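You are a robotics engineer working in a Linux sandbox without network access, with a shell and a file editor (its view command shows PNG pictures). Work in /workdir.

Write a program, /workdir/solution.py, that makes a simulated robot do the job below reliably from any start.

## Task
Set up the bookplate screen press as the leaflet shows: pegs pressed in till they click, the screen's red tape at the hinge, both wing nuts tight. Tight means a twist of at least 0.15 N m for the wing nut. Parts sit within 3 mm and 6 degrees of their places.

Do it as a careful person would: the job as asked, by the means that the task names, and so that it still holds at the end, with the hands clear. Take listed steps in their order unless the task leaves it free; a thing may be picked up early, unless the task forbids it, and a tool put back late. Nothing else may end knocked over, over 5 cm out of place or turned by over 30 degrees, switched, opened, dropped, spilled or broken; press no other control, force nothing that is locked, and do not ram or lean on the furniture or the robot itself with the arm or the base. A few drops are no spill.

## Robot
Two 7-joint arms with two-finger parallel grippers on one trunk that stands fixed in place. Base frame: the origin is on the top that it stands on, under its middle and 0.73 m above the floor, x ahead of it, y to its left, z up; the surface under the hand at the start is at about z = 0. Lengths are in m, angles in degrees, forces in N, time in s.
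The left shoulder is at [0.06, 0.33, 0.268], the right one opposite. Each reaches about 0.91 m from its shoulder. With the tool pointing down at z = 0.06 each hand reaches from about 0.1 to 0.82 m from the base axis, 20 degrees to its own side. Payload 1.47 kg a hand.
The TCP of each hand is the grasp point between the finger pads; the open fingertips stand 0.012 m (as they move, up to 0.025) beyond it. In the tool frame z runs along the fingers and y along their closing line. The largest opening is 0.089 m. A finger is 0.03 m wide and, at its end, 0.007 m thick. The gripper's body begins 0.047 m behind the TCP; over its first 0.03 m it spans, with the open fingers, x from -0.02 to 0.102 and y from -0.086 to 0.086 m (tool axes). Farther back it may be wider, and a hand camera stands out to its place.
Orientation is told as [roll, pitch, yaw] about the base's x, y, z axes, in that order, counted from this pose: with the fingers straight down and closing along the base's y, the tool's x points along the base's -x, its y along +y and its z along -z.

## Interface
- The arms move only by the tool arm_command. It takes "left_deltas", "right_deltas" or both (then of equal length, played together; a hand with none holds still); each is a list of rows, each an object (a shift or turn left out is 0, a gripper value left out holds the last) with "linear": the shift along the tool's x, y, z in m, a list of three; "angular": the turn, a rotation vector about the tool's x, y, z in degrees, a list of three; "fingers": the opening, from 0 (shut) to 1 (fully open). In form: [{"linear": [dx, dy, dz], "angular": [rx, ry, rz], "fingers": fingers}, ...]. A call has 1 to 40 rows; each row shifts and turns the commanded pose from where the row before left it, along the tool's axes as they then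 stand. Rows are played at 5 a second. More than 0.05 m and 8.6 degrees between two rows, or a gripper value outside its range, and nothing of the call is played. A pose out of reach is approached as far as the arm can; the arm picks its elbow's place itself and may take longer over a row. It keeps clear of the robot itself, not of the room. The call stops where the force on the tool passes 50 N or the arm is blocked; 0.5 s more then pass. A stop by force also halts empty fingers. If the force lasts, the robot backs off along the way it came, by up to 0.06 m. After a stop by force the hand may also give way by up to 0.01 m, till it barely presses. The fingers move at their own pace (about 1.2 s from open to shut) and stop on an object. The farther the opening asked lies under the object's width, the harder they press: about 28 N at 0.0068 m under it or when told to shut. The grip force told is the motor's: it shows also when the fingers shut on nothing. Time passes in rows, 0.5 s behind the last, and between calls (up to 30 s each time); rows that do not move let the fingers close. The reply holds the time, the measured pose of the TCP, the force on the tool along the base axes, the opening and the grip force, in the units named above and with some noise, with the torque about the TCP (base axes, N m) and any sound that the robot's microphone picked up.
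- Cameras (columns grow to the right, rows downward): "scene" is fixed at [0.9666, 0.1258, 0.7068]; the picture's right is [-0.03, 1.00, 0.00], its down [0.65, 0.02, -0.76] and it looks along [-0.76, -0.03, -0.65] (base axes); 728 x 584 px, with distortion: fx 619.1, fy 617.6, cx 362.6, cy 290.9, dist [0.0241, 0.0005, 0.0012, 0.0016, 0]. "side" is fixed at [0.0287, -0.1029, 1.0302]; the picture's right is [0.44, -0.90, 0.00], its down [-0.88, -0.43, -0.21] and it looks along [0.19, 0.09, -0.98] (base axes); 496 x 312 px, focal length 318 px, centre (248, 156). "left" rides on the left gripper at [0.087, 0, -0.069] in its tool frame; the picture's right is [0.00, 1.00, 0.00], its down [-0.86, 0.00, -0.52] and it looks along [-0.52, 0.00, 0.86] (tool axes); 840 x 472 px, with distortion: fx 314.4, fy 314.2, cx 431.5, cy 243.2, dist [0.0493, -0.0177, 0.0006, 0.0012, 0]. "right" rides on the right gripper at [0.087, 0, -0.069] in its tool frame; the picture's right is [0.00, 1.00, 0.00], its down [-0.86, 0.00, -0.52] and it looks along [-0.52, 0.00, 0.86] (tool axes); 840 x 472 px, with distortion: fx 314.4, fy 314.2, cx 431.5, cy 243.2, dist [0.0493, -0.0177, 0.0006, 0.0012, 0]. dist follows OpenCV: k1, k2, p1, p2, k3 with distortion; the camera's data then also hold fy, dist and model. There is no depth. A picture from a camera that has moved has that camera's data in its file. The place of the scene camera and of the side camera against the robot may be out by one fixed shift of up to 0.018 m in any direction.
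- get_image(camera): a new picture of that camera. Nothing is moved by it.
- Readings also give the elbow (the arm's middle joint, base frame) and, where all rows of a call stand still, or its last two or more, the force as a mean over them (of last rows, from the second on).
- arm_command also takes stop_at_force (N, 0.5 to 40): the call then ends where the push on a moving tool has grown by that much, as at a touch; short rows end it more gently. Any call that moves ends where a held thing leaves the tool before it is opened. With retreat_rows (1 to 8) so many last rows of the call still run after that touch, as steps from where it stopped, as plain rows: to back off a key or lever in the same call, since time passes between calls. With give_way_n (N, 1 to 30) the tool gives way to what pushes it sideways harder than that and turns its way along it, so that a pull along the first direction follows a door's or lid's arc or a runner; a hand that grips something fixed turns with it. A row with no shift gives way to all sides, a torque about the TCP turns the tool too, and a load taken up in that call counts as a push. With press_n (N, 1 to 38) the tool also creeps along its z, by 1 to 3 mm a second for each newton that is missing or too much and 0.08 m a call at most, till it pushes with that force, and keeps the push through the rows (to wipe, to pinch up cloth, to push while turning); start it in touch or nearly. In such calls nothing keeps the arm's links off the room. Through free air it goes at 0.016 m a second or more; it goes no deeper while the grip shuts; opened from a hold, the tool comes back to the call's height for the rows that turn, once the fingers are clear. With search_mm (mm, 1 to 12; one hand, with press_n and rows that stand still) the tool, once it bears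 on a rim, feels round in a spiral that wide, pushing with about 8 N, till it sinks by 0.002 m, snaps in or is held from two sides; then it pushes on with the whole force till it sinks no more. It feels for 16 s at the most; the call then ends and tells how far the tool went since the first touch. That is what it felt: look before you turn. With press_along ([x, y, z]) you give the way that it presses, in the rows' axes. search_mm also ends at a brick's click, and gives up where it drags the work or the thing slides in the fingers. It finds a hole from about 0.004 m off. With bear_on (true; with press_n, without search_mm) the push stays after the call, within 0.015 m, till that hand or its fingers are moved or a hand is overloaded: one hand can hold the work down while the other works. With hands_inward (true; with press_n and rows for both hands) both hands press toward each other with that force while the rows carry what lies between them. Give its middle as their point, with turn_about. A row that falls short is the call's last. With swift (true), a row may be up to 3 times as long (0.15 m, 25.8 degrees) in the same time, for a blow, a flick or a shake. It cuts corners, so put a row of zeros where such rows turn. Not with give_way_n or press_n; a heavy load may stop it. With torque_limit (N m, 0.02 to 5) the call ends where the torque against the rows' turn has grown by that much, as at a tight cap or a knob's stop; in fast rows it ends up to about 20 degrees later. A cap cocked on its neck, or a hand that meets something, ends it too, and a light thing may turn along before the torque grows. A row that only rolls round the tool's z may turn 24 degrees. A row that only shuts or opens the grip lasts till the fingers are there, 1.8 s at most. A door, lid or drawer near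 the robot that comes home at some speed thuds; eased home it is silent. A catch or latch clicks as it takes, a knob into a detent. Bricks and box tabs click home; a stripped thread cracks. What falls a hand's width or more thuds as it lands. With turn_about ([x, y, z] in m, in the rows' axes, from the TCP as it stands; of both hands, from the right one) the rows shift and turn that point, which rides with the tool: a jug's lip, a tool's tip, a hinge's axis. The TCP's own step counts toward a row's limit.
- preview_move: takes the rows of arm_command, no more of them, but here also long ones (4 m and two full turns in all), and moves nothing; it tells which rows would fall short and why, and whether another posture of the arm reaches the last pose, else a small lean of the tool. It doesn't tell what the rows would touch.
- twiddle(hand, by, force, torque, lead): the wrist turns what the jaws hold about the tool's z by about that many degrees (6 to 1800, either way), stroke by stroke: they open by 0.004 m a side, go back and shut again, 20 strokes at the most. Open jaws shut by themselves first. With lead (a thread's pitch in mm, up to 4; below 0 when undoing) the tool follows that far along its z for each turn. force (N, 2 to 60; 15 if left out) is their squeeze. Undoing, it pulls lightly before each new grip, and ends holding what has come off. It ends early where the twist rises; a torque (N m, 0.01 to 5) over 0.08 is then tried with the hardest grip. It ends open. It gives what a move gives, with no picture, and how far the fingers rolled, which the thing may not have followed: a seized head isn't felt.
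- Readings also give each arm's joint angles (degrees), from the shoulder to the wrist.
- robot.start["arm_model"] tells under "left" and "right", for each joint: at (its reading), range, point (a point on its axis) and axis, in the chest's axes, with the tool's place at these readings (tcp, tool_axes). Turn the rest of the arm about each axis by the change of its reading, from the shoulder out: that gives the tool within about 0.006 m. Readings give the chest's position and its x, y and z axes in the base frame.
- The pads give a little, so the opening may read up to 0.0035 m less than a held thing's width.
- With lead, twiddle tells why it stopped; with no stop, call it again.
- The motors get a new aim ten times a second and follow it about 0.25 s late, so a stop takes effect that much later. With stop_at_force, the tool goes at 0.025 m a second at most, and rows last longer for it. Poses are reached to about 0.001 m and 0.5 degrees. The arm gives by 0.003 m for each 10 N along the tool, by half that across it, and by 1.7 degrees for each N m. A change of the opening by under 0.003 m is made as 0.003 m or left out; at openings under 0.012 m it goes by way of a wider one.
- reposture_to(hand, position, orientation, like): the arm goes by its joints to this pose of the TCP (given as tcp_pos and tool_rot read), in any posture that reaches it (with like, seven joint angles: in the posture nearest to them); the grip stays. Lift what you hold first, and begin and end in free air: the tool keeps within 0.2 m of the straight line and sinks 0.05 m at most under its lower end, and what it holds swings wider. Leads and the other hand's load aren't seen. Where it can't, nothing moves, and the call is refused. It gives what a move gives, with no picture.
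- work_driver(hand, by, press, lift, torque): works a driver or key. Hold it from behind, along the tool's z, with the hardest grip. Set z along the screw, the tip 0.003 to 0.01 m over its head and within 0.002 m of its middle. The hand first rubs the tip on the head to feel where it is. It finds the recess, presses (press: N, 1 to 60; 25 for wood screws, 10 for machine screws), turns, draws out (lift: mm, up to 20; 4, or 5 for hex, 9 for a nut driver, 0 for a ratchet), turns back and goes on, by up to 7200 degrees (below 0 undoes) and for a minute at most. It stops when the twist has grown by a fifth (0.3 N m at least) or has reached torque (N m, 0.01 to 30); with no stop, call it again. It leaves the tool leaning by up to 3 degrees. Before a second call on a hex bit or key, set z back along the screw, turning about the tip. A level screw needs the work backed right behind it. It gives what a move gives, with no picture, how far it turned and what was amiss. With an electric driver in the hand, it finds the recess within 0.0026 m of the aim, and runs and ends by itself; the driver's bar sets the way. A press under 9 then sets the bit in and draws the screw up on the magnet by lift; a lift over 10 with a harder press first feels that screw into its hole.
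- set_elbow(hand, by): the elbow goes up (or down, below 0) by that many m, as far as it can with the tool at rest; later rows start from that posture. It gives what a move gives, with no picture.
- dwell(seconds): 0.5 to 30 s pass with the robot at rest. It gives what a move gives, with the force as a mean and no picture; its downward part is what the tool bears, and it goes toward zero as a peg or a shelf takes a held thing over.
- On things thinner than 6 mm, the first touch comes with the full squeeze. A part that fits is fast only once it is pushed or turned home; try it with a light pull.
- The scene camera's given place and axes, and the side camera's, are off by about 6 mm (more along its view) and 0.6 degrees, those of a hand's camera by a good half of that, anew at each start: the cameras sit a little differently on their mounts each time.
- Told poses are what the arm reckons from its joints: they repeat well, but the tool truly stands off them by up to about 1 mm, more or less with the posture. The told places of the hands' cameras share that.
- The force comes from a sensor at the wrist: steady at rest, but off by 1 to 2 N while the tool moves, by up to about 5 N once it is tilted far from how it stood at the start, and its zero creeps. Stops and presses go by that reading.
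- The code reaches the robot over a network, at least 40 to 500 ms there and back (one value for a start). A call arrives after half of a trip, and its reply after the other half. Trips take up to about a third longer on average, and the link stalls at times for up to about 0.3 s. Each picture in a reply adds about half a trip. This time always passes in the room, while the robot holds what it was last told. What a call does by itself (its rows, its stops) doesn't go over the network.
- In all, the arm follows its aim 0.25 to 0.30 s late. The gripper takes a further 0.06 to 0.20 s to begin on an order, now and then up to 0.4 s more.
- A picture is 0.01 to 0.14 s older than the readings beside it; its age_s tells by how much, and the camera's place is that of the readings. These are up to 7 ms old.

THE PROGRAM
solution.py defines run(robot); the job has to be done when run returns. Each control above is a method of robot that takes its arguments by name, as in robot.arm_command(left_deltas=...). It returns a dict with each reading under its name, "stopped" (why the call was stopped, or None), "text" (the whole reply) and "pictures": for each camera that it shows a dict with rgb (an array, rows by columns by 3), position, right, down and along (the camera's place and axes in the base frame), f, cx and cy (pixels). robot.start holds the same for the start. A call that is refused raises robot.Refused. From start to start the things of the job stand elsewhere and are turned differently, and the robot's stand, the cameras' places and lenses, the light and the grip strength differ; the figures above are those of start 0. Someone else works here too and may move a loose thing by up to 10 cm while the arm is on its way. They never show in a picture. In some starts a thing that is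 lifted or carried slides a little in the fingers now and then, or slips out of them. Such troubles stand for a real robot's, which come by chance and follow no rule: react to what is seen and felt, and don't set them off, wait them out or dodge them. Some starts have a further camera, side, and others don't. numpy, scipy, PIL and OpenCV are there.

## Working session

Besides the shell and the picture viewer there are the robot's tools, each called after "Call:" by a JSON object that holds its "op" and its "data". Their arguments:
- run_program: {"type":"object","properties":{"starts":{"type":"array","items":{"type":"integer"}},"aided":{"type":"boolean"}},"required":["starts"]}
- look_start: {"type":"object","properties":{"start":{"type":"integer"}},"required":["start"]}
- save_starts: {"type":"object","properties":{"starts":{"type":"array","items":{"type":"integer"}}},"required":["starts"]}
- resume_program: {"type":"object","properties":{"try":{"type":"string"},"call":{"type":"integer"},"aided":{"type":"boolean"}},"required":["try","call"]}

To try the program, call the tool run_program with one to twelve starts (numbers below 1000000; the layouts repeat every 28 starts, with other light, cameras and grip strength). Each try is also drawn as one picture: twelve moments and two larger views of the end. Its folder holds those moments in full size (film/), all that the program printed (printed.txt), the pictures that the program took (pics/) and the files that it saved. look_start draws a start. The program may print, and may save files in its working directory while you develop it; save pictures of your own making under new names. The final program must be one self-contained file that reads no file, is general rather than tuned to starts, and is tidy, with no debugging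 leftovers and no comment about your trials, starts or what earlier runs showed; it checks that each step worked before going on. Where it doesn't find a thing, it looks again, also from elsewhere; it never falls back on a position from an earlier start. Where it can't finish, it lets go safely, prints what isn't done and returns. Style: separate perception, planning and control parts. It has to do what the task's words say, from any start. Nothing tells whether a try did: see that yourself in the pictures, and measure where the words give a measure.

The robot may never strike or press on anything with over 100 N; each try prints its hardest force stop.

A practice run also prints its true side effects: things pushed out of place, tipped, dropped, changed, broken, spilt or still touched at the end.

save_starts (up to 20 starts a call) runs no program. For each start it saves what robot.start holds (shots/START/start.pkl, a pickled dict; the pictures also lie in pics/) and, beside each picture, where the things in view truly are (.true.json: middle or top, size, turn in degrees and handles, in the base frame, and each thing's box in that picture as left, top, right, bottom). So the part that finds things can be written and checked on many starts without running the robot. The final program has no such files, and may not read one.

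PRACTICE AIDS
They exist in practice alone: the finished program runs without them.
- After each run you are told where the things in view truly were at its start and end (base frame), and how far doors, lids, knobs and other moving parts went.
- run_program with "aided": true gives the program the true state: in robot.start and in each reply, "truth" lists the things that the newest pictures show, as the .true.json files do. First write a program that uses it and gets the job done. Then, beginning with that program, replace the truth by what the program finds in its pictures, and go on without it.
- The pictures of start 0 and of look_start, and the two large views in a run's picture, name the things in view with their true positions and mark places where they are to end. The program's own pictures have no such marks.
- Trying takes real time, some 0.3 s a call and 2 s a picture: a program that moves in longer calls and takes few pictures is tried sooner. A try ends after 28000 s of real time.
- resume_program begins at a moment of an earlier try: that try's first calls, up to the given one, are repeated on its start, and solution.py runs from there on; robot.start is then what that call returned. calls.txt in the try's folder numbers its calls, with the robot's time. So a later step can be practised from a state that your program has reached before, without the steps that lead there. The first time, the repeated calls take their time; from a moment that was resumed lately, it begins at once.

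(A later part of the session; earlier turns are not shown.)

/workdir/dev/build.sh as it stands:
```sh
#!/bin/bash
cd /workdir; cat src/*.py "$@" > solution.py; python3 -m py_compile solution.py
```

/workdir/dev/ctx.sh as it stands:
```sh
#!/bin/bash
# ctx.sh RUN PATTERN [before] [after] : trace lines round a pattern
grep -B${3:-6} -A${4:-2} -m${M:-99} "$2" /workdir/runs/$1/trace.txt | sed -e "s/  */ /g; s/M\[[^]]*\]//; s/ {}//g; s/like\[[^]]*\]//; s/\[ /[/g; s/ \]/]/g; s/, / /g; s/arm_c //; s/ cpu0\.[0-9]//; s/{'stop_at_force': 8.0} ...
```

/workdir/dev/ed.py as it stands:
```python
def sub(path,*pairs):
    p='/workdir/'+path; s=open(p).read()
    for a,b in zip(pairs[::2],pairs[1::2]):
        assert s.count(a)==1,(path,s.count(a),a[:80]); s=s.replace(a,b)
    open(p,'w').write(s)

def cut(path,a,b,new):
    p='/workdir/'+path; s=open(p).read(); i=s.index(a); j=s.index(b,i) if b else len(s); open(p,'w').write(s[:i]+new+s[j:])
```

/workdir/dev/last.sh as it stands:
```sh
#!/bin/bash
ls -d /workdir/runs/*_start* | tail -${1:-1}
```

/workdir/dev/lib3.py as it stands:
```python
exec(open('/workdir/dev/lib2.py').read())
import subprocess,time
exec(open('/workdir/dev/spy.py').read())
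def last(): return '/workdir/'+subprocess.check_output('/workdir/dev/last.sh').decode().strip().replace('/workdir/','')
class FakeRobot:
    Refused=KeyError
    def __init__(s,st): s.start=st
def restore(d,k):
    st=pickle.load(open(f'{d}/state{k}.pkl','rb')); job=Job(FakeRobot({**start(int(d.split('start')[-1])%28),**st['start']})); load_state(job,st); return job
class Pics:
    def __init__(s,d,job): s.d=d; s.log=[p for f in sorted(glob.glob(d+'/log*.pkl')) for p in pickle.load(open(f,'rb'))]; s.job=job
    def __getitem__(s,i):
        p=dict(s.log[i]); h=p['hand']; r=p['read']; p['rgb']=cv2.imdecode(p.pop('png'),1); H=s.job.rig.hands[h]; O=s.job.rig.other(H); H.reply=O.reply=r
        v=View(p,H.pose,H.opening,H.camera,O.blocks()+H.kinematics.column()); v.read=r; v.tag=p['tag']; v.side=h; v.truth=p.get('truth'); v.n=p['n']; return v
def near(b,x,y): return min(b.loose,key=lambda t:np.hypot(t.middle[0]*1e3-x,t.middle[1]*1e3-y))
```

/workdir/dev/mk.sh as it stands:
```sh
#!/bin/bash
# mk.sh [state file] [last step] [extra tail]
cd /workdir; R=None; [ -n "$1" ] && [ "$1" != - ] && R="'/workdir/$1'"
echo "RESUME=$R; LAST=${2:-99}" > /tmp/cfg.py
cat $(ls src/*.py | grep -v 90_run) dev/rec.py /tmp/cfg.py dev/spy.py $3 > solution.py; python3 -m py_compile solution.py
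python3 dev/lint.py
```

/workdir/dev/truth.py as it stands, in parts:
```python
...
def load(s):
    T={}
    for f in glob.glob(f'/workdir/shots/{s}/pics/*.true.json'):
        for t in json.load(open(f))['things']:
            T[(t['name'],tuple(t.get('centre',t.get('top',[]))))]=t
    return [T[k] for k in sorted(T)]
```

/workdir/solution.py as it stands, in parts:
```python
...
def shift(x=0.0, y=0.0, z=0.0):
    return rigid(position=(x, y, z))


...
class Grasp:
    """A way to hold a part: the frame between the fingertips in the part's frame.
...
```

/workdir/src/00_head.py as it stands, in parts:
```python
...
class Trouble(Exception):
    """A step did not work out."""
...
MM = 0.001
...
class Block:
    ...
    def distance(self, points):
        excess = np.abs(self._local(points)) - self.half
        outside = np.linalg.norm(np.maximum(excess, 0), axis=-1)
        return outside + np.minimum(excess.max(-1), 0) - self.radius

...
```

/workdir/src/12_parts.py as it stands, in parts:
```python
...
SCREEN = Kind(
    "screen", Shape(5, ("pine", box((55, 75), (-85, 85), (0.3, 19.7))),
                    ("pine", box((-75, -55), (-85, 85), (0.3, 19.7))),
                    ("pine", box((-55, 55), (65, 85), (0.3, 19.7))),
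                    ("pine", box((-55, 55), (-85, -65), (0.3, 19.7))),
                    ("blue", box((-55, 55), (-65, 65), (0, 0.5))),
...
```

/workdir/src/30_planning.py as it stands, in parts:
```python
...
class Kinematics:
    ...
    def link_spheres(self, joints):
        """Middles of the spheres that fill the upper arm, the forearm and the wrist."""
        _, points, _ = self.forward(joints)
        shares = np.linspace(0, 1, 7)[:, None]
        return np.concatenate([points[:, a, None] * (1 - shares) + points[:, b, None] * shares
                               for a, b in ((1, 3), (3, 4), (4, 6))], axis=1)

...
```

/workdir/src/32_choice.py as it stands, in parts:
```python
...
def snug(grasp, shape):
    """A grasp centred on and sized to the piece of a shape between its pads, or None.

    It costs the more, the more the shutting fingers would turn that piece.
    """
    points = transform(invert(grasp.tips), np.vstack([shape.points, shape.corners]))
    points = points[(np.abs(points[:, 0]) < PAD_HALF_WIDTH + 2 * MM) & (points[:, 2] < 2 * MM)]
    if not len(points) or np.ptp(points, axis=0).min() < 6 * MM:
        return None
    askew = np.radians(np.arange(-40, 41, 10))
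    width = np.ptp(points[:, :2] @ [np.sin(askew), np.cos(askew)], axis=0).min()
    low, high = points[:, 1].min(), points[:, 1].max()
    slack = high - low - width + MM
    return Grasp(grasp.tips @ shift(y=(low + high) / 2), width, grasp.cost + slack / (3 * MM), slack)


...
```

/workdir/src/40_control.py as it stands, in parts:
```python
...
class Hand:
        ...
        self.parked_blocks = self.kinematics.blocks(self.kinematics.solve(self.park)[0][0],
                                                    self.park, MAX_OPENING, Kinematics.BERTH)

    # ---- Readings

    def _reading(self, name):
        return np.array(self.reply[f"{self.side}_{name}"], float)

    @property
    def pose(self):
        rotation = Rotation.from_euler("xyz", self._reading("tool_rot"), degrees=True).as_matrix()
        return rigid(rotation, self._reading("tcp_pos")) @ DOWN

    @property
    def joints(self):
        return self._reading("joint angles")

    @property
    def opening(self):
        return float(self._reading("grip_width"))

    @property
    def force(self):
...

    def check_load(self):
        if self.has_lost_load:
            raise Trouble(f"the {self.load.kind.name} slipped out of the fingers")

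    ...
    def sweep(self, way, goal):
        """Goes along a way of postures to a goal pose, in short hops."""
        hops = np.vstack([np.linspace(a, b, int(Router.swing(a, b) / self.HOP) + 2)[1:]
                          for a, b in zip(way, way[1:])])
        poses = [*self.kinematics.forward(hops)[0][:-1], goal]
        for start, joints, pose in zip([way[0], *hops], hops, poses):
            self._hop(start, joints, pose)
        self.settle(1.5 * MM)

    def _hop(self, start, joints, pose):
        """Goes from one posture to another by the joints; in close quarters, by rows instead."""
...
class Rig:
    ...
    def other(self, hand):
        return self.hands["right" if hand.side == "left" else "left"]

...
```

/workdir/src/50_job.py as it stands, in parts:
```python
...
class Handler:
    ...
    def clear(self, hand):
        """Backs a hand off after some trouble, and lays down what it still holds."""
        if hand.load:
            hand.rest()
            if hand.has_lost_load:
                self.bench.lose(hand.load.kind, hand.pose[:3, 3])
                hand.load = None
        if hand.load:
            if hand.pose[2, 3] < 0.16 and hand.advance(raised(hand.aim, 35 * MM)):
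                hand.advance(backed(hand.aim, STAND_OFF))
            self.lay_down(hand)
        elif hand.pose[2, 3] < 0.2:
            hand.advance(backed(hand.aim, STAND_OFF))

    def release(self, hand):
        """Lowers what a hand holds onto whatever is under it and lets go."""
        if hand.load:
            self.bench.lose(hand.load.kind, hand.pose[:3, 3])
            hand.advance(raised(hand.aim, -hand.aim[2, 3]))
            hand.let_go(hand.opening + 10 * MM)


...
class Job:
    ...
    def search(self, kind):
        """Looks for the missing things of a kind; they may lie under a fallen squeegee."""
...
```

```bash
cd /workdir; cat > /tmp/e.py <<'E'
exec(open('/workdir/dev/ed.py').read())
sub('src/40_control.py','''    def check_load(self):''','''    @property
    def load_dangles(self):
        """Whether the screen has tipped down between the pads, which forces them apart."""
        return bool(self.load) and self.load.kind is SCREEN and (
            self.opening > self.load.width + 1.2 * MM)

    def check_load(self):''','''            self._hop(start, joints, pose)
''','''            if self.load_dangles:
                raise Trouble("the screen has tipped in the fingers")
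            self._hop(start, joints, pose)
''')
sub('src/50_job.py','''        if hand.load:
            if hand.pose[2, 3] < 0.16 and''','''        if hand.load_dangles:
            self.release(hand)
        elif hand.load:
            if hand.pose[2, 3] < 0.16 and''')
E
python3 /tmp/e.py; grep -h "STATE [56] " runs/047_start295/trace.txt runs/047_start301/trace.txt; dev/mk.sh runs/047_start301/state6.pkl 7 | grep -v undefined; for s in 294 298 295 302 303; do echo == $s; grep -n "PRINT" runs/047_start$s/trace.txt | cut -c1-120; done
```

```text
# STATE 5 call 248
# STATE 5 call 157
no attribute part.tolist 2136
== 294
409:# PRINT The jaw slipped out of the fingers over its place.
422:# PRINT jaw 1: the jaw is not in its place
560:# PRINT jaw 2: no hand can bring the jaw from where it lies to its place
734:# PRINT The jaw slipped out of the fingers over its place.
749:# PRINT jaw 2: the jaw is not in its place
== 298
114:# PRINT black peg 1: the black peg slipped out of the fingers
289:# PRINT black peg 2: the black peg slipped out of the fingers
484:# PRINT The jaw slipped out of the fingers over its place.
497:# PRINT jaw 1: the jaw is not in its place
596:# PRINT jaw 2: the fingers did not close on the jaw
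617:# PRINT jaw 2: the fingers did not close on the jaw
649:# PRINT jaw 2: the right hand did not reach its goal
654:# PRINT clearing the right hand: the right hand did not reach its goal
792:# PRINT jaw 2: the right hand did not reach its goal
854:# PRINT The jaw slipped out of the fingers over its place.
867:# PRINT jaw 2: the jaw is not in its place
1108:# PRINT spacer 2: no hand can bring the spacer from where it lies to its place
== 295
355:# PRINT The screen slipped out of the fingers over its place.
368:# PRINT screen: the screen is not in its place
470:# PRINT The jaw slipped out of the fingers over its place.
483:# PRINT jaw 1: the jaw is not in its place
613:# PRINT jaw 2: the right hand did not reach its goal
696:# PRINT The jaw slipped out of the fingers over its place.
710:# PRINT jaw 2: the jaw is not in its place
1133:# PRINT spacer 2: no hand can bring the spacer from where it lies to its place
== 302
423:# PRINT The jaw slipped out of the fingers over its place.
436:# PRINT jaw 1: the jaw is not in its place
650:# PRINT The jaw slipped out of the fingers over its place.
663:# PRINT jaw 2: the jaw is not in its place
787:# PRINT spacer 1: the fingers did not close on the spacer
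== 303
412:# PRINT The jaw slipped out of the fingers over its place.
427:# PRINT jaw 1: the jaw is not in its place
694:# PRINT The jaw slipped out of the fingers over its place.
707:# PRINT jaw 2: the jaw is not in its place
1026:# PRINT spacer 2: the spacer slipped out of the fingers
1098:# PRINT spacer 2: the spacer does not keep still in the fingers
```

Call:
{"op": "resume_program", "data": {"try": "047_start301", "call": 157, "aided": true}}

```text
start 301: the program ran to its end; ended at 338 s after 75 calls; force stops 0; side effects: none; picture: runs/048_start301/film.png
truly, at the start (base frame, m): teal platen middle [0.325, 0.264, 0.006], turned -165.0 degrees; bookplate screen middle [0.404, 0.065, 0.01], turned 95.0 degrees; red clamp jaw middle [0.102, -0.064, 0.005], turned 10.0 degrees; white spacer middle [0.193, -0.305, 0.005], turned 14.0 degrees; red clamp jaw middle [0.188, -0.064, 0.005], turned -97.0 degrees; white spacer middle [0.431, -0.605, 0.005], turned 75.0 degrees; small squeegee middle [0.369, -0.427, 0.026], turned 174.0 degrees; yellow register peg middle [0.44, -0.329, 0.007], turned -64.0 degrees; yellow register peg middle [0.296, -0.417, 0.016], turned -90.0 degrees; yellow register peg middle [0.296, -0.461, 0.016], turned -90.0 degrees; black rest peg middle [0.25, -0.395, 0.016], turned -90.0 degrees; black rest peg middle [0.25, -0.439, 0.016], turned -90.0 degrees; wing nut middle [0.453, -0.379, 0.007], turned -45.0 degrees; wing nut middle [0.551, -0.406, 0.007], turned -41.0 degrees; leaflet middle [0.612, -0.141, 0.133], turned -89.0 degrees; hinge bar middle [0.427, -0.17, 0.034], turned to -0.0 degrees (shut 0.0, open 70.0)
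truly, at the end (base frame, m): teal platen middle [0.325, 0.264, 0.006], turned -165.0 degrees; bookplate screen middle [0.336, -0.17, 0.044], turned -90.0 degrees; red clamp jaw middle [0.102, -0.064, 0.005], turned 10.0 degrees; red clamp jaw middle [0.188, -0.064, 0.005], turned -97.0 degrees; white spacer middle [0.431, -0.605, 0.005], turned 75.0 degrees; small squeegee middle [0.369, -0.427, 0.026], turned 174.0 degrees; yellow register peg middle [0.44, -0.329, 0.007], turned -64.0 degrees; yellow register peg middle [0.296, -0.417, 0.016], turned -90.0 degrees; yellow register peg middle [0.296, -0.461, 0.016], turned -90.0 degrees; wing nut middle [0.453, -0.379, 0.007], turned -45.0 degrees; wing nut middle [0.551, -0.406, 0.007], turned -41.0 degrees; peg rack middle [0.288, -0.441, 0.011], turned -90.0 degrees; screen press board middle [0.356, -0.18, 0.02], turned -90.0 degrees
truly, parts that move: hinge bar turns from 0 (shut) to 70 (open) degrees: -0 at the start, -0 to -0 on the way, -0 at the end
screen: the screen has tipped in the fingers
real 132s cpu 24s
```

```bash
cd /workdir; for a in "294 500 735" "298 1040 1150" "295 1060 1180"; do set -- $a; echo == $1; sed -n "$2,$3p" runs/047_start$1/trace.txt | grep "#" | grep -v "route\|PIC\|measure_board" | sed 's/  */ /g' | cut -c1-130 | uniq; done
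```

```text
== 294
# lower limit12.0 above14.2 off[ 0.4 -0.8] F[-2. 1.2 12.2] click0 cpu0.0
# lower limit5.0 above14.7 off[ 0.1 -0.6] F[-1.1 -1. 5.7] click0 cpu0.0
# lower limit12.0 above13.9 off[-0.2 -0.7] F[-1.4 1. 12.8] click0 cpu0.0
# lower limit5.0 above5.3 off[-0. 0.2] F[0.1 0.1 5.8] click0 cpu0.0
# lower limit12.0 above0.5 off[0.3 0.3] F[-0.3 -0.5 12.4] click0 cpu0.0
# inspect jaw True [ 0. -0.4 0. ][0.4 0.4 0.2] TRUE d[-0.3 1.3 0.1] y-90.0 t0 cpu0.3
# inspect jaw True [ 0.2 -0.3 0. ][-0.1 0.2 0.7] TRUE d[0.1 1.6 0. ] y-90.0 t0 cpu0.3
# STATE 8 call 427
# STEP 9 jaw 2
# forget jaw [440. 261. 51.8] cpu0.0
# PRINT jaw 2: no hand can bring the jaw from where it lies to its place
# discover jaw[441. 266. 51.]1.18 missing: cpu17.8
# remeasure jaw True [ 0.1 -1.2 -2.7][-0. 1.1 -0.6] sc1.18>1.18 TRUE d[-0.7 0.1 -0.5] y50.0 t175 cpu24.3
# discover missing: cpu0.0
# LAYDOWN
# lower limit2.0 above-1.8 off[ 0.3 -0.2] F[-1. 1.9 3.7] click0 cpu0.0
# remeasure jaw True [ 0.8 7.2 -2.8][19.6 1.5 0.9] sc0.00>1.11 TRUE d[0.7 1.1 1. ] y-117.0 t90 cpu3.3
# discover missing: cpu0.0
# remeasure jaw True [-0. 0.4 -0. ][ 0.1 -0.1 -0.6] sc1.11>1.11 TRUE d[0.7 1.1 0.6] y-117.0 t90 cpu9.2
# discover missing: cpu0.0
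# LAYDOWN
# lower limit2.0 above-0.6 off[0.6 0.1] F[-1.1 0.6 4. ] click0 cpu0.0
# remeasure jaw True [-1.6 0. 0.9][ 1.3 0.1 -1.1] sc0.00>1.09 TRUE d[0.1 0.9 0.3] y136.0 t90 cpu3.1
# discover missing: cpu0.0
# remeasure jaw True [-0.3 -0.4 -0.4][0.5 0.1 1.2] sc1.09>1.13 TRUE d[0. 0.4 0.8] y136.0 t90 cpu10.3
# discover missing: cpu0.0
# LAYDOWN
# lower limit2.0 above0.2 off[ 0.3 -0.2] F[-0.9 -0.5 4.3] click0 cpu0.0
# remeasure jaw True [ -3.7 -0.6 -10.7][ 13.3 -22.6 -6.7] sc0.00>1.30 TRUE d[ 0.1 -0.2 0.7] y-4.0 t23 cpu3.7
# discover missing: cpu0.0
# remeasure jaw True [ 0.1 0.2 -0.3][ 0. -0.1 0.3] sc1.30>1.35 TRUE d[0. 0. 0.4] y-4.0 t23 cpu9.6
# discover missing: cpu0.0
# fit_load jaw v1 (False,) [-0. 0.3 -0.5][ 0. 0.5 -0.1] TRUE d[-0.1 0.4 -0.3] y-90.0 t0 cpu0.2
# INJECT jaw [423.4 132.6 137.4]
# STATE 8d call 561
# PRINT The jaw slipped out of the fingers over its place.
== 298
# remeasure spacer True [-1.6 -0.3 1. ][-0.1 -0. -3.3] sc1.40>1.42 TRUE d[ 1.1 -0.3 -0.2] y-53.0 t0 cpu0.3
# discover missing: cpu0.0
# fit_load spacer v1 (False,) [-0.1 -0.1 -0.3][-0.1 -0.1 -0. ] TRUE d[0.9 1.1 0.2] y177.0 t1 cpu0.2
# lower limit5.0 above0.5 off[0.5 0.1] F[-0.1 -0.2 6.6] click0 cpu0.0
# inspect spacer True [0. 0. 0.][ 0.3 -0. -0.1] TRUE d[ 1.3 0.5 -0.5] y177.0 t0 cpu0.3
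# inspect spacer True [-0.5 0.1 0. ][0.1 0.1 0.2] TRUE d[ 1.2 0.5 -0.5] y177.0 t0 cpu0.3
# STATE 10 call 813
# STEP 11 spacer 2
# remeasure spacer True [-6.5 -0.9 -4.2][1. 2.8 1.4] sc1.15>1.30 TRUE d[-3.1 0. -4.8] y-32.0 t0 cpu0.3
# discover missing: cpu0.0
# forget spacer [186.9 -7. 0.2] cpu0.0
# PRINT spacer 2: no hand can bring the spacer from where it lies to its place
# discover spacer[189. -7. 5.]1.43 missing: cpu0.2
# remeasure spacer True [ 0.2 0. -0.3][-0. 0.1 1.6] sc1.43>1.43 TRUE d[-0.3 -0. -0.8] y-32.0 t0 cpu0.3
# discover missing: cpu0.0
# fit_load spacer v1 (False,) [ 0. 0. -0.1][-0. 0. 0.] TRUE d[ 0. -0.6 -0.4] y56.0 t0 cpu0.2
== 295
# LAYDOWN
# lower limit2.0 above-0.7 off[-0. -0.2] F[-0.9 0.3 3.6] click0 cpu0.0
# remeasure yellow peg True [ 0.2 -1.3 3.5][ 0.2 0. -89.1] sc0.00>1.20 TRUE d[ 1.5 -0.3 3.1] y8.0 t0 cpu0.2
# discover missing: cpu0.0
# remeasure yellow peg True [ 0.5 -0.2 0.4][-0.1 -0.1 -0.7] sc1.10>1.10 TRUE d[-0.6 0.3 -0.1] y-82.0 t0 cpu0.4
# discover missing: cpu0.0
# LAYDOWN
# lower limit2.0 above-0.5 off[-0.1 0.2] F[-1.1 0.8 3.4] click0 cpu0.0
# remeasure yellow peg True [0. 0.3 0.3][ 0.1 -0. 1.2] sc0.00>1.03 TRUE d[0. 0.2 0.1] y-82.0 t0 cpu0.2
# discover missing: cpu0.0
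# forget spacer [ 408.7 -263.1 4.6] cpu0.0
# PRINT spacer 2: no hand can bring the spacer from where it lies to its place
# discover spacer[ 396. -291. 4.]1.28 missing: cpu0.1
# remeasure spacer True [-0.3 0.2 0.1][0.2 0. 1. ] sc1.28>1.28 TRUE d[-0.9 0.3 -0.5] y-37.0 t0 cpu0.3
# discover missing: cpu0.0
# fit_load spacer v1 (False,) [-0.2 0.3 0.3][-0. 0. 0.] TRUE d[-0.4 -0. 0.1] y-30.0 t0 cpu0.2
```

```bash
cd /workdir; W=190 dev/ctx.sh 047_start298 "did not reach" 3 0;  W=190 dev/ctx.sh 047_start295 "did not reach" 3 0; M=1 W=150 dev/ctx.sh 047_start302 "did not close on the spacer" 9 10
```

```text
474 770.0 repos r 0 p[457. 40.5 170.3] r[-0.6 -15.7 -51.8] F[0.6 0.2 -0.3] w8.0/28.1 q[48 19 2 102 -18 64 -70]
475 772.8 repos r 0 p[468.8 139.2 167.5] r[39.0 4.0 -113.6] F[0.4 0.6 -0.4] w8.0/27.6 q[60 28 0 96 -48 58 23]
477 776.8 r 16 p[418.1 268. 169.9] r[8.4 57.5 -163.1] F[0.9 0.4 0.1] w8.0/27.8 q[78 37 -10 91 -70 48 108] {'right hand out of reach approached as far as the arm can': '6: the arm would meet 
# PRINT jaw 2: the right hand did not reach its goal
--
# LAYDOWN
# route 2 [15. 15.] [74. 44. -0. 96. -86. 51. 132.]
480 779.7 r 8 p[417.8 267.7 169.9] r[8.5 57.4 -163.1] F[0.7 0.6 0.0] w8.0/27.8 q[78 37 -10 91 -70 48 108] {'right hand out of reach approached as far as the arm can': '1: the arm would meet 
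# PRINT clearing the right hand: the right hand did not reach its goal
--
# route 4 [15. 15.] [74. 44. -0. 96. -80. 55. 132.]
585 960.2 repos r 0 p[162.1 114.9 170.1] r[-0.9 -16.7 -119.5] F[0.3 0.7 -0.9] w54.0/27.1 q[71 13 4 108 4 74 13]
587 963.4 r 16 p[353.2 179.8 158.3] r[23.1 38.1 -158.2] F[0.1 0.8 -0.4] w54.0/27.5 q[84 26 -12 102 -46 59 87] {'right hand out of reach approached as far as the arm can': '2: the arm would m
# PRINT jaw 2: the right hand did not reach its goal
452 694.1 repos r 0 p[351.7 75.2 119.] r[0.7 -22.0 -121.4] F[0.4 -0.9 0.2] w22.0/0.0 q[52 30 4 93 -4 79 -2]
453 697.4 repos r 0 p[351. 148.9 169.5] r[0.2 44.9 150.1] F[-0.4 0.0 0.6] w22.0/0.0 q[76 29 -2 95 -44 76 124]
455 698.8 r 8 p[352.3 151. 140.2] r[-0.4 45.0 149.6] F[0.0 -0.6 0.5] w22.0/0.1 q[76 31 -2 96 -45 73 126] {'right hand out of reach approached as far as the arm can': ' 3: the arm would meet 
# PRINT jaw 2: the right hand did not reach its goal
579 952.8 dwell r 0 p[200.2 100.5 71.4] r[-0.2 0.0 -165.3] F[-1.4 -0.5 0.9] w28.9/0.1 q[66 11 6 132 -2 37 58]
580 PIC r #63
# remeasure spacer True [0.7 -1. -0.1][-0.1 0.1 -0.3] sc1.36>1.36 TRUE d[0.1 -0.3 -0.6] y99.0 t0
# discover missing:
581 954.4 r 1 p[201.1 99.7 71.5] r[-0.2 0.0 -165.3] F[-1.5 -0.4 0.9] w28.9/0.1 q[66 11 5 132 -2 37 58]
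582 956.7 r 8 saf p[200.6 99.3 34.2] r[-0.2 -0.1 -165.3] F[-1.5 -0.4 0.8] w28.9/0.1 q[70 16 1 133 0 31 58]
583 957.8 r 2 saf p[200.6 99.4 26.4] r[-0.2 -0.1 -165.3] F[-1.5 -0.3 0.8] w28.9/0.1 q[70 18 1 133 -1 30 58]
584 959.3 r 1 p[200.6 99.4 26.4] r[-0.2 -0.1 -165.3] F[-1.5 -0.3 1.0] w0.0/22.5 q[70 18 1 133 -1 30 58]
585 960.8 r 1 p[200.6 99.4 26.3] r[-0.2 -0.1 -165.3] F[-1.4 -0.3 0.9] w28.9/0.0 q[70 18 1 133 -1 30 58]
# PRINT spacer 1: the fingers did not close on the spacer
586 963.2 r 9 saf p[200.9 99.4 71.4] r[-0.2 0.0 -165.3] F[-1.6 -0.5 0.7] w28.9/0.2 q[70 11 2 132 0 37 57]
# PICK spacer [201.1 99.7 4.4] right cost0.1 slant0 open30 w16+0
# route 2 [15. 15.] [72. 11. 0. 132. 0. 37. 72.]
587 966.6 repos r 0 p[201.1 99.5 71.4] r[-0.2 -0.1 179.3] F[-1.5 -0.5 0.8] w28.9/0.0 q[71 11 0 132 0 37 72]
588 967.7 dwell r 0 p[201. 99.6 71.5] r[-0.2 -0.1 179.5] F[-1.5 -0.4 1.0] w28.9/0.0 q[71 11 0 132 0 37 72]
589 PIC r #64
# forget spacer [201.1 99.7 4.4]
# remeasure spacer False [0. 0. 0.][0. 0. 0.] sc1.36>1.36 TRUE d[26.1 -63.3 -0.6] y103.0 t0
# discover spacer[175. 163. 5.]1.22 missing:
# PICK spacer [175. 162.6 4.5] right cost0.3 slant15 open30 w16+0
```

```bash
cd /workdir; grep -h "would meet" runs/04*/trace.txt | sed 's/.*q\[/q[/; s/{.*would meet/ meet/; s/  */ /g' | cut -c1-150 | head -40; grep -h -i "refus" runs/047*/trace.txt | cut -c1-200 | head -5;  sed -n '/^class Kinematics/,/^class Obstacles/p' src/30_planning.py
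```

```text
q[ 68 32 5 98 -58 59 114] meet the other arm; short by 0.013 m and 2.0 degrees)', 'head pan, tilt': [8.1, 62.6]}
q[ 69 31 5 97 -58 59 114] meet the other arm; short by 0.011 m and 0.0 degrees)', 'head pan, tilt': [8.1, 62.6]}
q[ 69 31 5 97 -57 60 113] meet the other arm; short by 0.012 m and 0.0 degrees)', 'head pan, tilt': [8.1, 62.6]}
q[ 69 31 5 96 -57 60 114] meet the other arm; short by 0.011 m and 0.0 degrees)', 'head pan, tilt': [8.1, 62.6]}
q[ 69 31 5 96 -57 60 114] meet the other arm; short by 0.005 m and 0.0 degrees)', 'head pan, tilt': [8.1, 62.6]}
q[ 77 19 2 115 10 75 16] meet the other arm; short by 0.006 m and 0.0 degrees)'}
q[ 28 -116 -58 162 -38 133 79] meet the robot's body; short by 0.007 m and 4.0 degrees)"}
q[ 80 6 2 129 -34 38 87] meet the other arm; short by 0.006 m and 0.0 degrees)'}
q[ 80 6 2 129 -33 38 87] meet the other arm; short by 0.004 m and 0.0 degrees)'}
q[ 80 6 2 129 -33 38 87] meet the other arm; short by 0.005 m and 0.0 degrees)'}
q[ 86 -20 14 144 -31 78 -17] meet the robot's body; short by 0.005 m and 3.0 degrees)"}
q[ 60 14 5 106 37 71 -113] meet the other arm; short by 0.004 m and 3.0 degrees)'}
q[ 60 14 5 106 37 71 -113] meet the other arm; short by 0.012 m and 7.0 degrees)'}
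q[ 71 33 1 98 -42 39 -93] meet the other arm; short by 0.005 m and 0.0 degrees)'}
q[ 67 16 14 116 -1 76 5] meet the other arm; short by 0.027 m and 2.0 degrees)'}
q[ 64 8 20 125 -4 47 148] meet the other arm; short by 0.006 m and 0.0 degrees)'}
q[ 64 8 20 125 -4 48 148] meet the other arm; short by 0.004 m and 0.0 degrees)'}
q[102 -18 4 162 12 73 15] meet the robot's body; short by 0.008 m and 6.0 degrees)"}
q[102 -18 4 161 12 74 15] meet the robot's body; short by 0.004 m and 0.0 degrees)"}
q[ 66 36 5 95 -71 32 98] meet the other arm; short by 0.004 m and 0.0 degrees)'}
q[ 66 36 5 95 -71 32 98] meet the other arm; short by 0.003 m and 0.0 degrees)'}
q[ 66 36 5 95 -71 32 98] meet the other arm; short by 0.007 m and 2.0 degrees)'}
q[ 66 36 5 95 -71 32 98] meet the other arm; short by 0.005 m and 0.0 degrees)'}
q[ 72 44 0 85 -40 41 -95] meet the other arm; short by 0.008 m and 0.0 degrees)'}
q[ 74 46 -5 80 -56 34 89] meet the other arm; short by 0.01 m and 0.0 degrees)'}
q[ 76 13 7 124 7 57 21] meet the other arm; short by 0.005 m and 1.0 degrees)'}
q[ 76 11 7 119 7 64 22] meet the other arm; short by 0.005 m and 0.0 degrees)'}
q[ 81 39 -11 90 -43 54 111] meet the other arm; short by 0.005 m and 2.0 degrees)'}
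q[ 81 39 -11 90 -43 54 111] meet the other arm; short by 0.004 m and 0.0 degrees)'}
q[ 81 39 -11 90 -43 54 111] meet the other arm; short by 0.003 m and 3.0 degrees)'}
q[ 81 39 -11 90 -43 54 111] meet the other arm; short by 0.005 m and 0.0 degrees)'}
q[ 60 23 5 106 39 68 -124] meet the other arm; short by 0.011 m and 0.0 degrees)'}
q[ 60 23 5 106 39 68 -124] meet the other arm; short by 0.004 m and 0.0 degrees)'}
q[ 71 42 -1 86 -74 50 96] meet the other arm; short by 0.012 m and 3.0 degrees)'}
q[ 71 41 -1 85 -72 51 96] meet the other arm; short by 0.011 m and 2.0 degrees)'}
q[ 75 41 -5 84 -58 34 89] meet the other arm; short by 0.027 m and 0.0 degrees)'}
q[ 71 18 5 109 -61 57 107] meet the other arm; short by 0.009 m and 1.0 degrees)'}
q[ 71 18 5 109 -61 57 107] meet the other arm; short by 0.005 m and 0.0 degrees)'}
q[ 72 25 2 106 -46 51 -70] meet the other arm; short by 0.007 m and 5.0 degrees)'}
q[112 26 -41 107 -23 47 -84] meet the other arm; short by 0.005 m and 0.0 degrees)'}
class Kinematics:
    """One arm's joints: forward and inverse, for many postures at once."""
    LINK_RADIUS = 55 * MM
    BERTH = 35 * MM     # how far the robot keeps one arm from the other

    def __init__(self, start, side):
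        model = start["arm_model"][side]
        chest = rigid(np.array(start["chest axes"]).T, start["chest position"])
        self.zero = np.array(model["at"], float)
        self.low, self.high = np.array(model["range"], float).T
        self.points = transform(chest, model["point"])
        self.axes = np.array(model["axis"]) @ chest[:3, :3].T
        self.axes /= np.linalg.norm(self.axes, axis=1, keepdims=True)
        axes = Rotation.from_matrix(np.array(model["tool_axes"]).T).as_matrix()
        self.tool = chest @ rigid(axes, model["tcp"])
        self.base = self.points[0]
        self.sense = np.sign(self.axes[0, 2])

    def forward(self, joints):
        """Tool poses, and each joint's point and axis, for rows of joint angles."""
        angles = np.radians(np.atleast_2d(joints) - self.zero)
        chain = np.tile(np.eye(4), (len(angles), 1, 1))
        points, axes = np.empty((2, len(angles), 7, 3))
        for k, (point, axis) in enumerate(zip(self.points, self.axes)):
            points[:, k] = chain[:, :3, :3] @ point + chain[:, :3, 3]
            axes[:, k] = chain[:, :3, :3] @ axis
            cross, angle = np.cross(np.eye(3), axis), angles[:, k, None, None]
            link = np.tile(np.eye(4), (len(angles), 1, 1))
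            link[:, :3, :3] += np.sin(angle) * cross + (1 - np.cos(angle)) * (cross @ cross)
            link[:, :3, 3] = point - link[:, :3, :3] @ point
            chain = chain @ link
        return chain @ self.tool, points, axes

    def solve(self, targets, seed=None):
        """Elbow-up postures for tool poses, and whether each reaches its pose."""
        targets = np.reshape(targets, (-1, 4, 4))
        joints = self._guess(targets) if seed is None else np.broadcast_to(seed, (len(targets), 7))
        free = np.array([1, 1, 0.1, 1, 1, 1, 1])
        for _ in range(30):
            tools, points, axes = self.forward(joints)
            spin = targets[:, :3, :3] @ tools[:, :3, :3].transpose(0, 2, 1)
            error = np.c_[targets[:, :3, 3] - tools[:, :3, 3],
                          0.3 * Rotation.from_matrix(spin).as_rotvec()]
            reached = np.linalg.norm(error, axis=1) < 0.5 * MM
            if reached.all():
                break
            levers = np.cross(axes, tools[:, None, :3, 3] - points)
            slopes = np.concatenate([levers, 0.3 * axes], axis=2) * free[:, None]
            normal = slopes.transpose(0, 2, 1) @ slopes + 1e-4 * np.eye(6)
            step = np.degrees(slopes @ np.linalg.solve(normal, error[..., None]))[..., 0] * free
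            step /= np.maximum(1, np.abs(step).max(1, keepdims=True) / 20)
            joints = joints + step
            if seed is None:
                joints[:, 6] = (joints[:, 6] + 180) % 360 - 180
            joints[:, :6] = np.clip(joints[:, :6], self.low[:6], self.high[:6])
        return joints, reached

    def bearing(self, points):
        """The angle of the first joint that faces each point."""
        away = points - self.base
        return self.sense * np.degrees(np.arctan2(away[..., 1], away[..., 0]))

    def _guess(self, targets):
        joints = np.tile([0.0, -10, 0, 135, 0, 55, 0], (len(targets), 1))
        joints[:, 0] = self.bearing(targets[:, :3, 3] - 0.22 * targets[:, :3, 2])
        tools, _, axes = self.forward(joints)
        spin = tools[:, :3, :3].transpose(0, 2, 1) @ targets[:, :3, :3]
        twist = np.arctan2(spin[:, 1, 0] - spin[:, 0, 1], spin[:, 0, 0] + spin[:, 1, 1])
        joints[:, 6] = np.degrees(twist) * np.sign((axes[:, 6] * tools[:, :3, 2]).sum(1))
        return joints

    def strain(self, joints):
        """Zero for an easy posture; one and more near a joint's end or a singular posture."""
        joints = np.atleast_2d(joints)
        easy = np.array([(-120, 120), (-60, 55), (-40, 40), (60, 160), (-70, 70), (30, 110),
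                         (-140, 140)])
        hard = np.array([(-170, 170), (-100, 90), (-100, 100), (20, 177), (-130, 130), (10, 160),
                         (-168, 168)])
        share = (joints[..., None] - easy) / (hard - easy)
        off_axis = np.linalg.norm((self.forward(joints)[1][:, 5] - self.base)[:, :2], axis=1)
        return np.maximum(share.max((1, 2)), (0.11 - off_axis) / 0.04).clip(0) ** 2

    def link_spheres(self, joints):
        """Middles of the spheres that fill the upper arm, the forearm and the wrist."""
        _, points, _ = self.forward(joints)
        shares = np.linspace(0, 1, 7)[:, None]
        return np.concatenate([points[:, a, None] * (1 - shares) + points[:, b, None] * shares
                               for a, b in ((1, 3), (3, 4), (4, 6))], axis=1)

    def blocks(self, joints, tool, opening, berth=0.0):
        """The whole arm as an obstacle, with a berth round its foot and links."""
        radii = self.LINK_RADIUS + 5 * MM + berth * np.repeat([1.6, 1, 1], 7)
        return (self.column(berth)
                + [Block(shift(*middle), np.zeros(3), radius)
                   for middle, radius in zip(self.link_spheres(joints)[0], radii)]
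                + [Block.around(tool, corners) for corners in HAND_BOXES + finger_boxes(opening)])

    def column(self, berth=0.0):
        """The fixed foot of the arm."""
        foot = shift(*self.base[:2])
        return [Block.around(foot, box((0, 0), (0, 0), (0, 170)), 48 * MM + berth),
                Block.around(foot, box((0, 0), (0, 0), (220, 280)), 68 * MM + 1.6 * berth),
                Block.around(foot, box((0, 0), (0, 0), (-80, -50)), 78 * MM),
                Block.around(foot, box((-100, -40), (-30, 30), (0, 70)))]

    def keep_out(self):
        """Where round its foot and round the mast the robot refuses to put the hand."""
        foot = shift(*self.base[:2])
        return [Block.around(foot, box((12, 12), (0, 0), (0, 55)), 67 * MM),
                Block.around(foot, box((12, 12), (0, 0), (55, 85)), 73 * MM),
                Block.around(foot, box((0, 0), (0, 0), (85, 220)), 63 * MM),
                Block.around(foot, box((-100, -40), (-30, 30), (0, 70)), 22 * MM),
                Block.around(np.eye(4), box((0, 0), (0, 0), (0, 35)), 54 * MM)]


class Router:
    """Finds a clear way between two postures, high enough to pass over unseen things.

    A way is a list of postures between which all joints turn evenly.
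    """
    MARGIN, CRUISE = 15 * MM, 75 * MM
    WEIGHTS = np.array([1, 1, 1, 0.8, 0.5, 0.5, 0.3])

    def __init__(self, kinematics, blocks, points, start, goal):
        self.kinematics, self.points, self.ends = kinematics, points, np.array([start, goal])
        self.for_links = Obstacles(blocks)
        self.for_hand = Obstacles(blocks + kinematics.column() + kinematics.keep_out())
        self.end_tools = kinematics.forward(self.ends)[0]
        self.end_rooms = np.array([*map(self._room, self.end_tools,
                                        kinematics.link_spheres(self.ends))])
        self.margin, self.most_strain = self.MARGIN, max(1.0, *kinematics.strain(self.ends))

    @classmethod
    def swing(cls, a, b):
        """How far apart two postures are; the joints near the hand count for less."""
        return (np.abs(b - a) * cls.WEIGHTS).max(-1)

    def _room(self, tool, spheres):
        return min(self.for_hand.clearance(transform(tool, self.points), enough=self.MARGIN),
                   self.for_links.clearance(spheres, Kinematics.LINK_RADIUS, self.MARGIN))

    def _lowest(self, tools):
        return (tools[:, 2, :3] @ self.points.T).min(1) + tools[:, 2, 3]

    def _clear(self, a, b):
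        """Whether a stretch is clear; near an end of the way it may be as tight and low as that."""
        postures = np.linspace(b, a, int(self.swing(a, b) / 2) + 1, endpoint=False)
        tools = self.kinematics.forward(postures)[0]
        from_ends = tools[:, None, :3, 3] - self.end_tools[:, :3, 3]
        climb = self._lowest(self.end_tools) - 13 * MM + np.linalg.norm(from_ends[..., :2], axis=2)
        if ((self._lowest(tools) < np.minimum(self.CRUISE, climb.min(1))).any()
                or self.kinematics.strain(postures).max() > self.most_strain + 0.01):
            return False
        needed = self.end_rooms - 2 * MM + 0.05 * np.linalg.norm(from_ends, axis=2)
        needed = np.minimum(self.margin, needed.min(1))
        spheres = self.kinematics.link_spheres(postures)
        return all(self._room(tools[k], spheres[k]) >= needed[k]
                   for k in sorted(range(len(tools)), key=lambda k: k % 5))

    def route(self):
        """The way, or None."""
        for ways, self.margin in itertools.product((self._over_the_top, self._by_trees),
                                                   (self.MARGIN, 0.6 * self.MARGIN)):
            for way in ways():
                if all(map(self._clear, way, way[1:])):
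                    return self._shortened(way)
        return None

    def _over_the_top(self):
        yield list(self.ends)
        for height in (0.13, 0.17, 0.22, 0.28):
            tools = self.end_tools.copy()
            tools[:, 2, 3] = np.maximum(tools[:, 2, 3], height)
            tops, reached = self.kinematics.solve(tools, self.ends)
            yield [self.ends[0], *tops[reached], self.ends[1]]

    def _by_trees(self):
        """Grows a tree of clear stretches from each end; yields a way where the two meet."""
        def closest(tree, posture):
            return tree[self.swing(np.array([way[-1] for way in tree]), posture).argmin()]

        random, trees = np.random.default_rng(0), [[[end]] for end in self.ends]
        for side in (0, 1) * 1000:
            target = (np.average(self.ends, axis=0, weights=random.random(2))
                      + random.normal(size=7) * (30, 25, 10, 25, 25, 25, 40))
            way = closest(trees[side], target)
            share = min(1, random.uniform(2, 20) / self.swing(way[-1], target))
            step = way[-1] + share * (target - way[-1])
            if self._clear(way[-1], step):
                trees[side].append([*way, step])
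                other = closest(trees[1 - side], step)
                if self._clear(step, other[-1]):
                    yield [*way, step, *other[::-1]][::1 - 2 * side]

    def _shortened(self, way):
        """A way without the stops that can be left out."""
        if len(way) < 3:
            return way
        skip = next((k for k in range(len(way) - 1, 1, -1) if self._clear(way[0], way[k])), 1)
        return [way[0], *self._shortened(way[skip:])]


def sight_pose(target, distance, yaw, lean):
    """The tool pose that shows a point in the free part of the picture.

    The line of sight has the given compass direction and leans that far from the vertical.
    """
    return (shift(*target) @ turn("z", yaw) @ turn("y", -lean) @ shift(z=distance)
            @ turn("y", 20) @ DOWN @ shift(*-CAMERA_SEAT))
```

```bash
cd /workdir; export OMP_NUM_THREADS=1; cat > /tmp/meet.py <<'E'
exec(open('/workdir/dev/lib3.py').read())
import re
ok=[]
for d in sorted(glob.glob('/workdir/runs/04[2-7]_*')):
    try: job=restore(d,0); L=open(d+'/trace.txt').read().split('\n')
    except Exception: continue
    seen=set()
    for l in L:
        m=re.search(r' ([lr]) +\d+ .*q\[([^\]]*)\]',l)
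        if not m or not('repos' in l or 'meet the other' in l): continue
        q=np.array(m[2].split(),float); h=job.rig.hands['left' if m[1]=='l' else 'right']; o=job.rig.other(h)
        if q[0]<50: continue
        S=h.kinematics.link_spheres(q)[0]; D=np.array([b.distance(S) for b in o.parked_blocks])-.055; i,j=np.unravel_index(D.argmin(),D.shape)
        rel=(S[j]-o.kinematics.points[1])*(1,h.sign,1)*1e3
        if 'meet the other' in l:
            if tuple((q/8).round()[:2]) not in seen: seen.add(tuple((q/8).round()[:2])); print(d[-12:],m[1],q.astype(int),'clear',round(D.min()*1e3),'block',i,'sphere',j,rel.round())
        else: ok.append(D.min()*1e3)
print(np.histogram(ok,[-20,0,10,15,20,25,30,35,40,50,60,1000])[0])
E
python3 /tmp/meet.py
```

```text
042_start236 r [ 68  32   5  98 -58  59 114] clear 56 block 1 sphere 17 [186. 143.  14.]
042_start236 r [ 69  31   5  97 -58  59 114] clear 46 block 1 sphere 17 [178. 137.  30.]
042_start251 l [ 77  19   2 115  10  75  16] clear 36 block 1 sphere 20 [ 77. 201. -43.]
042_start252 r [ 80   6   2 129 -34  38  87] clear 19 block 6 sphere 20 [ 65. 197.  12.]
042_start256 l [  60   14    5  106   37   71 -113] clear 81 block 1 sphere 20 [186. 173.  71.]
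044_start260 l [ 71  33   1  98 -42  39 -93] clear 29 block 1 sphere 20 [190.  85. -31.]
044_start260 l [ 67  16  14 116  -1  76   5] clear 34 block 7 sphere 15 [ 78. 226.  79.]
044_start263 l [ 64   8  20 125  -4  47 148] clear 7 block 6 sphere 20 [ 53. 191.  13.]
046_start270 r [ 66  36   5  95 -71  32  98] clear 32 block 1 sphere 20 [198.  73. -35.]
046_start280 l [ 72  44   0  85 -40  41 -95] clear 28 block 1 sphere 18 [194.  73. -35.]
046_start283 r [ 76  13   7 124   7  57  21] clear 32 block 1 sphere 20 [ 51. 205. -35.]
046_start283 r [ 76  11   7 119   7  64  22] clear 11 block 6 sphere 20 [ 52. 193.   6.]
046_start283 r [ 81  39 -11  90 -43  54 111] clear 36 block 1 sphere 15 [167. 133.  29.]
046_start284 l [  60   23    5  106   39   68 -124] clear 74 block 1 sphere 20 [192. 164.  -8.]
046_start287 l [ 71  42  -1  86 -74  50  96] clear 54 block 1 sphere 15 [195. 127.  20.]
046_start289 r [ 75  41  -5  84 -58  34  89] clear 28 block 1 sphere 18 [196.  66.  10.]
046_start290 r [ 71  18   5 109 -61  57 107] clear 43 block 1 sphere 20 [168. 143.  32.]
046_start290 r [ 72  25   2 106 -46  51 -70] clear 38 block 1 sphere 20 [175. 129. -16.]
046_start290 r [112  26 -41 107 -23  47 -84] clear 20 block 1 sphere 20 [154. 125.  25.]
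046_start290 r [ 78  26  -6 106 -47  49 104] clear 47 block 1 sphere 20 [185. 130. -22.]
046_start290 r [ 67  22  10 105 -51  56 106] clear 26 block 1 sphere 20 [162. 125.  19.]
046_start292 l [ 75  26   2 100  -8  93  15] clear 28 block 7 sphere 13 [115. 175. 102.]
047_start295 r [ 76  31  -2  96 -45  73 126] clear 37 block 6 sphere 13 [138. 163.  80.]
047_start298 r [ 78  37 -10  91 -70  48 108] clear 57 block 1 sphere 16 [197. 129.  30.]
047_start298 r [ 84  26 -12 102 -46  59  87] clear 48 block 6 sphere 13 [134. 186.  94.]
[   0    4    4   14   17   34   51   68  109   96 3067]
```

```bash
cd /workdir; dev/build.sh; python3 dev/lint.py -l; cp -r src old/src_ctx12b; wc solution.py; grep -c "INJECT\|pickle\|open(" solution.py; awk 'length>100' solution.py | head
```

```text
undefined self in top
undefined points in top
undefined enters in top
undefined leaves in top
no attribute part.tolist 2136
long 1965 101 return Grasp(grasp.tips @ shift(y=(low + high) / 2
  2940  16164 138481 solution.py
0
    return Grasp(grasp.tips @ shift(y=(low + high) / 2), width, grasp.cost + slack / (3 * MM), slack)
```

```bash
cd /workdir; cat > /tmp/e.py <<'E'
exec(open('/workdir/dev/ed.py').read())
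sub('src/32_choice.py','''    slack = high - low - width + MM
    return Grasp(grasp.tips @ shift(y=(low + high) / 2), width, grasp.cost + slack / (3 * MM), slack)
''','''    tips, slack = grasp.tips @ shift(y=(low + high) / 2), high - low - width + MM
    return Grasp(tips, width, grasp.cost + slack / (3 * MM), slack)
''')
E
python3 /tmp/e.py; dev/build.sh; rm -r old/src_ctx12b; cp -r src old/src_ctx12b; md5sum solution.py
```

```text
953af0936b2a1dc1804210d7978783a7  solution.py
```

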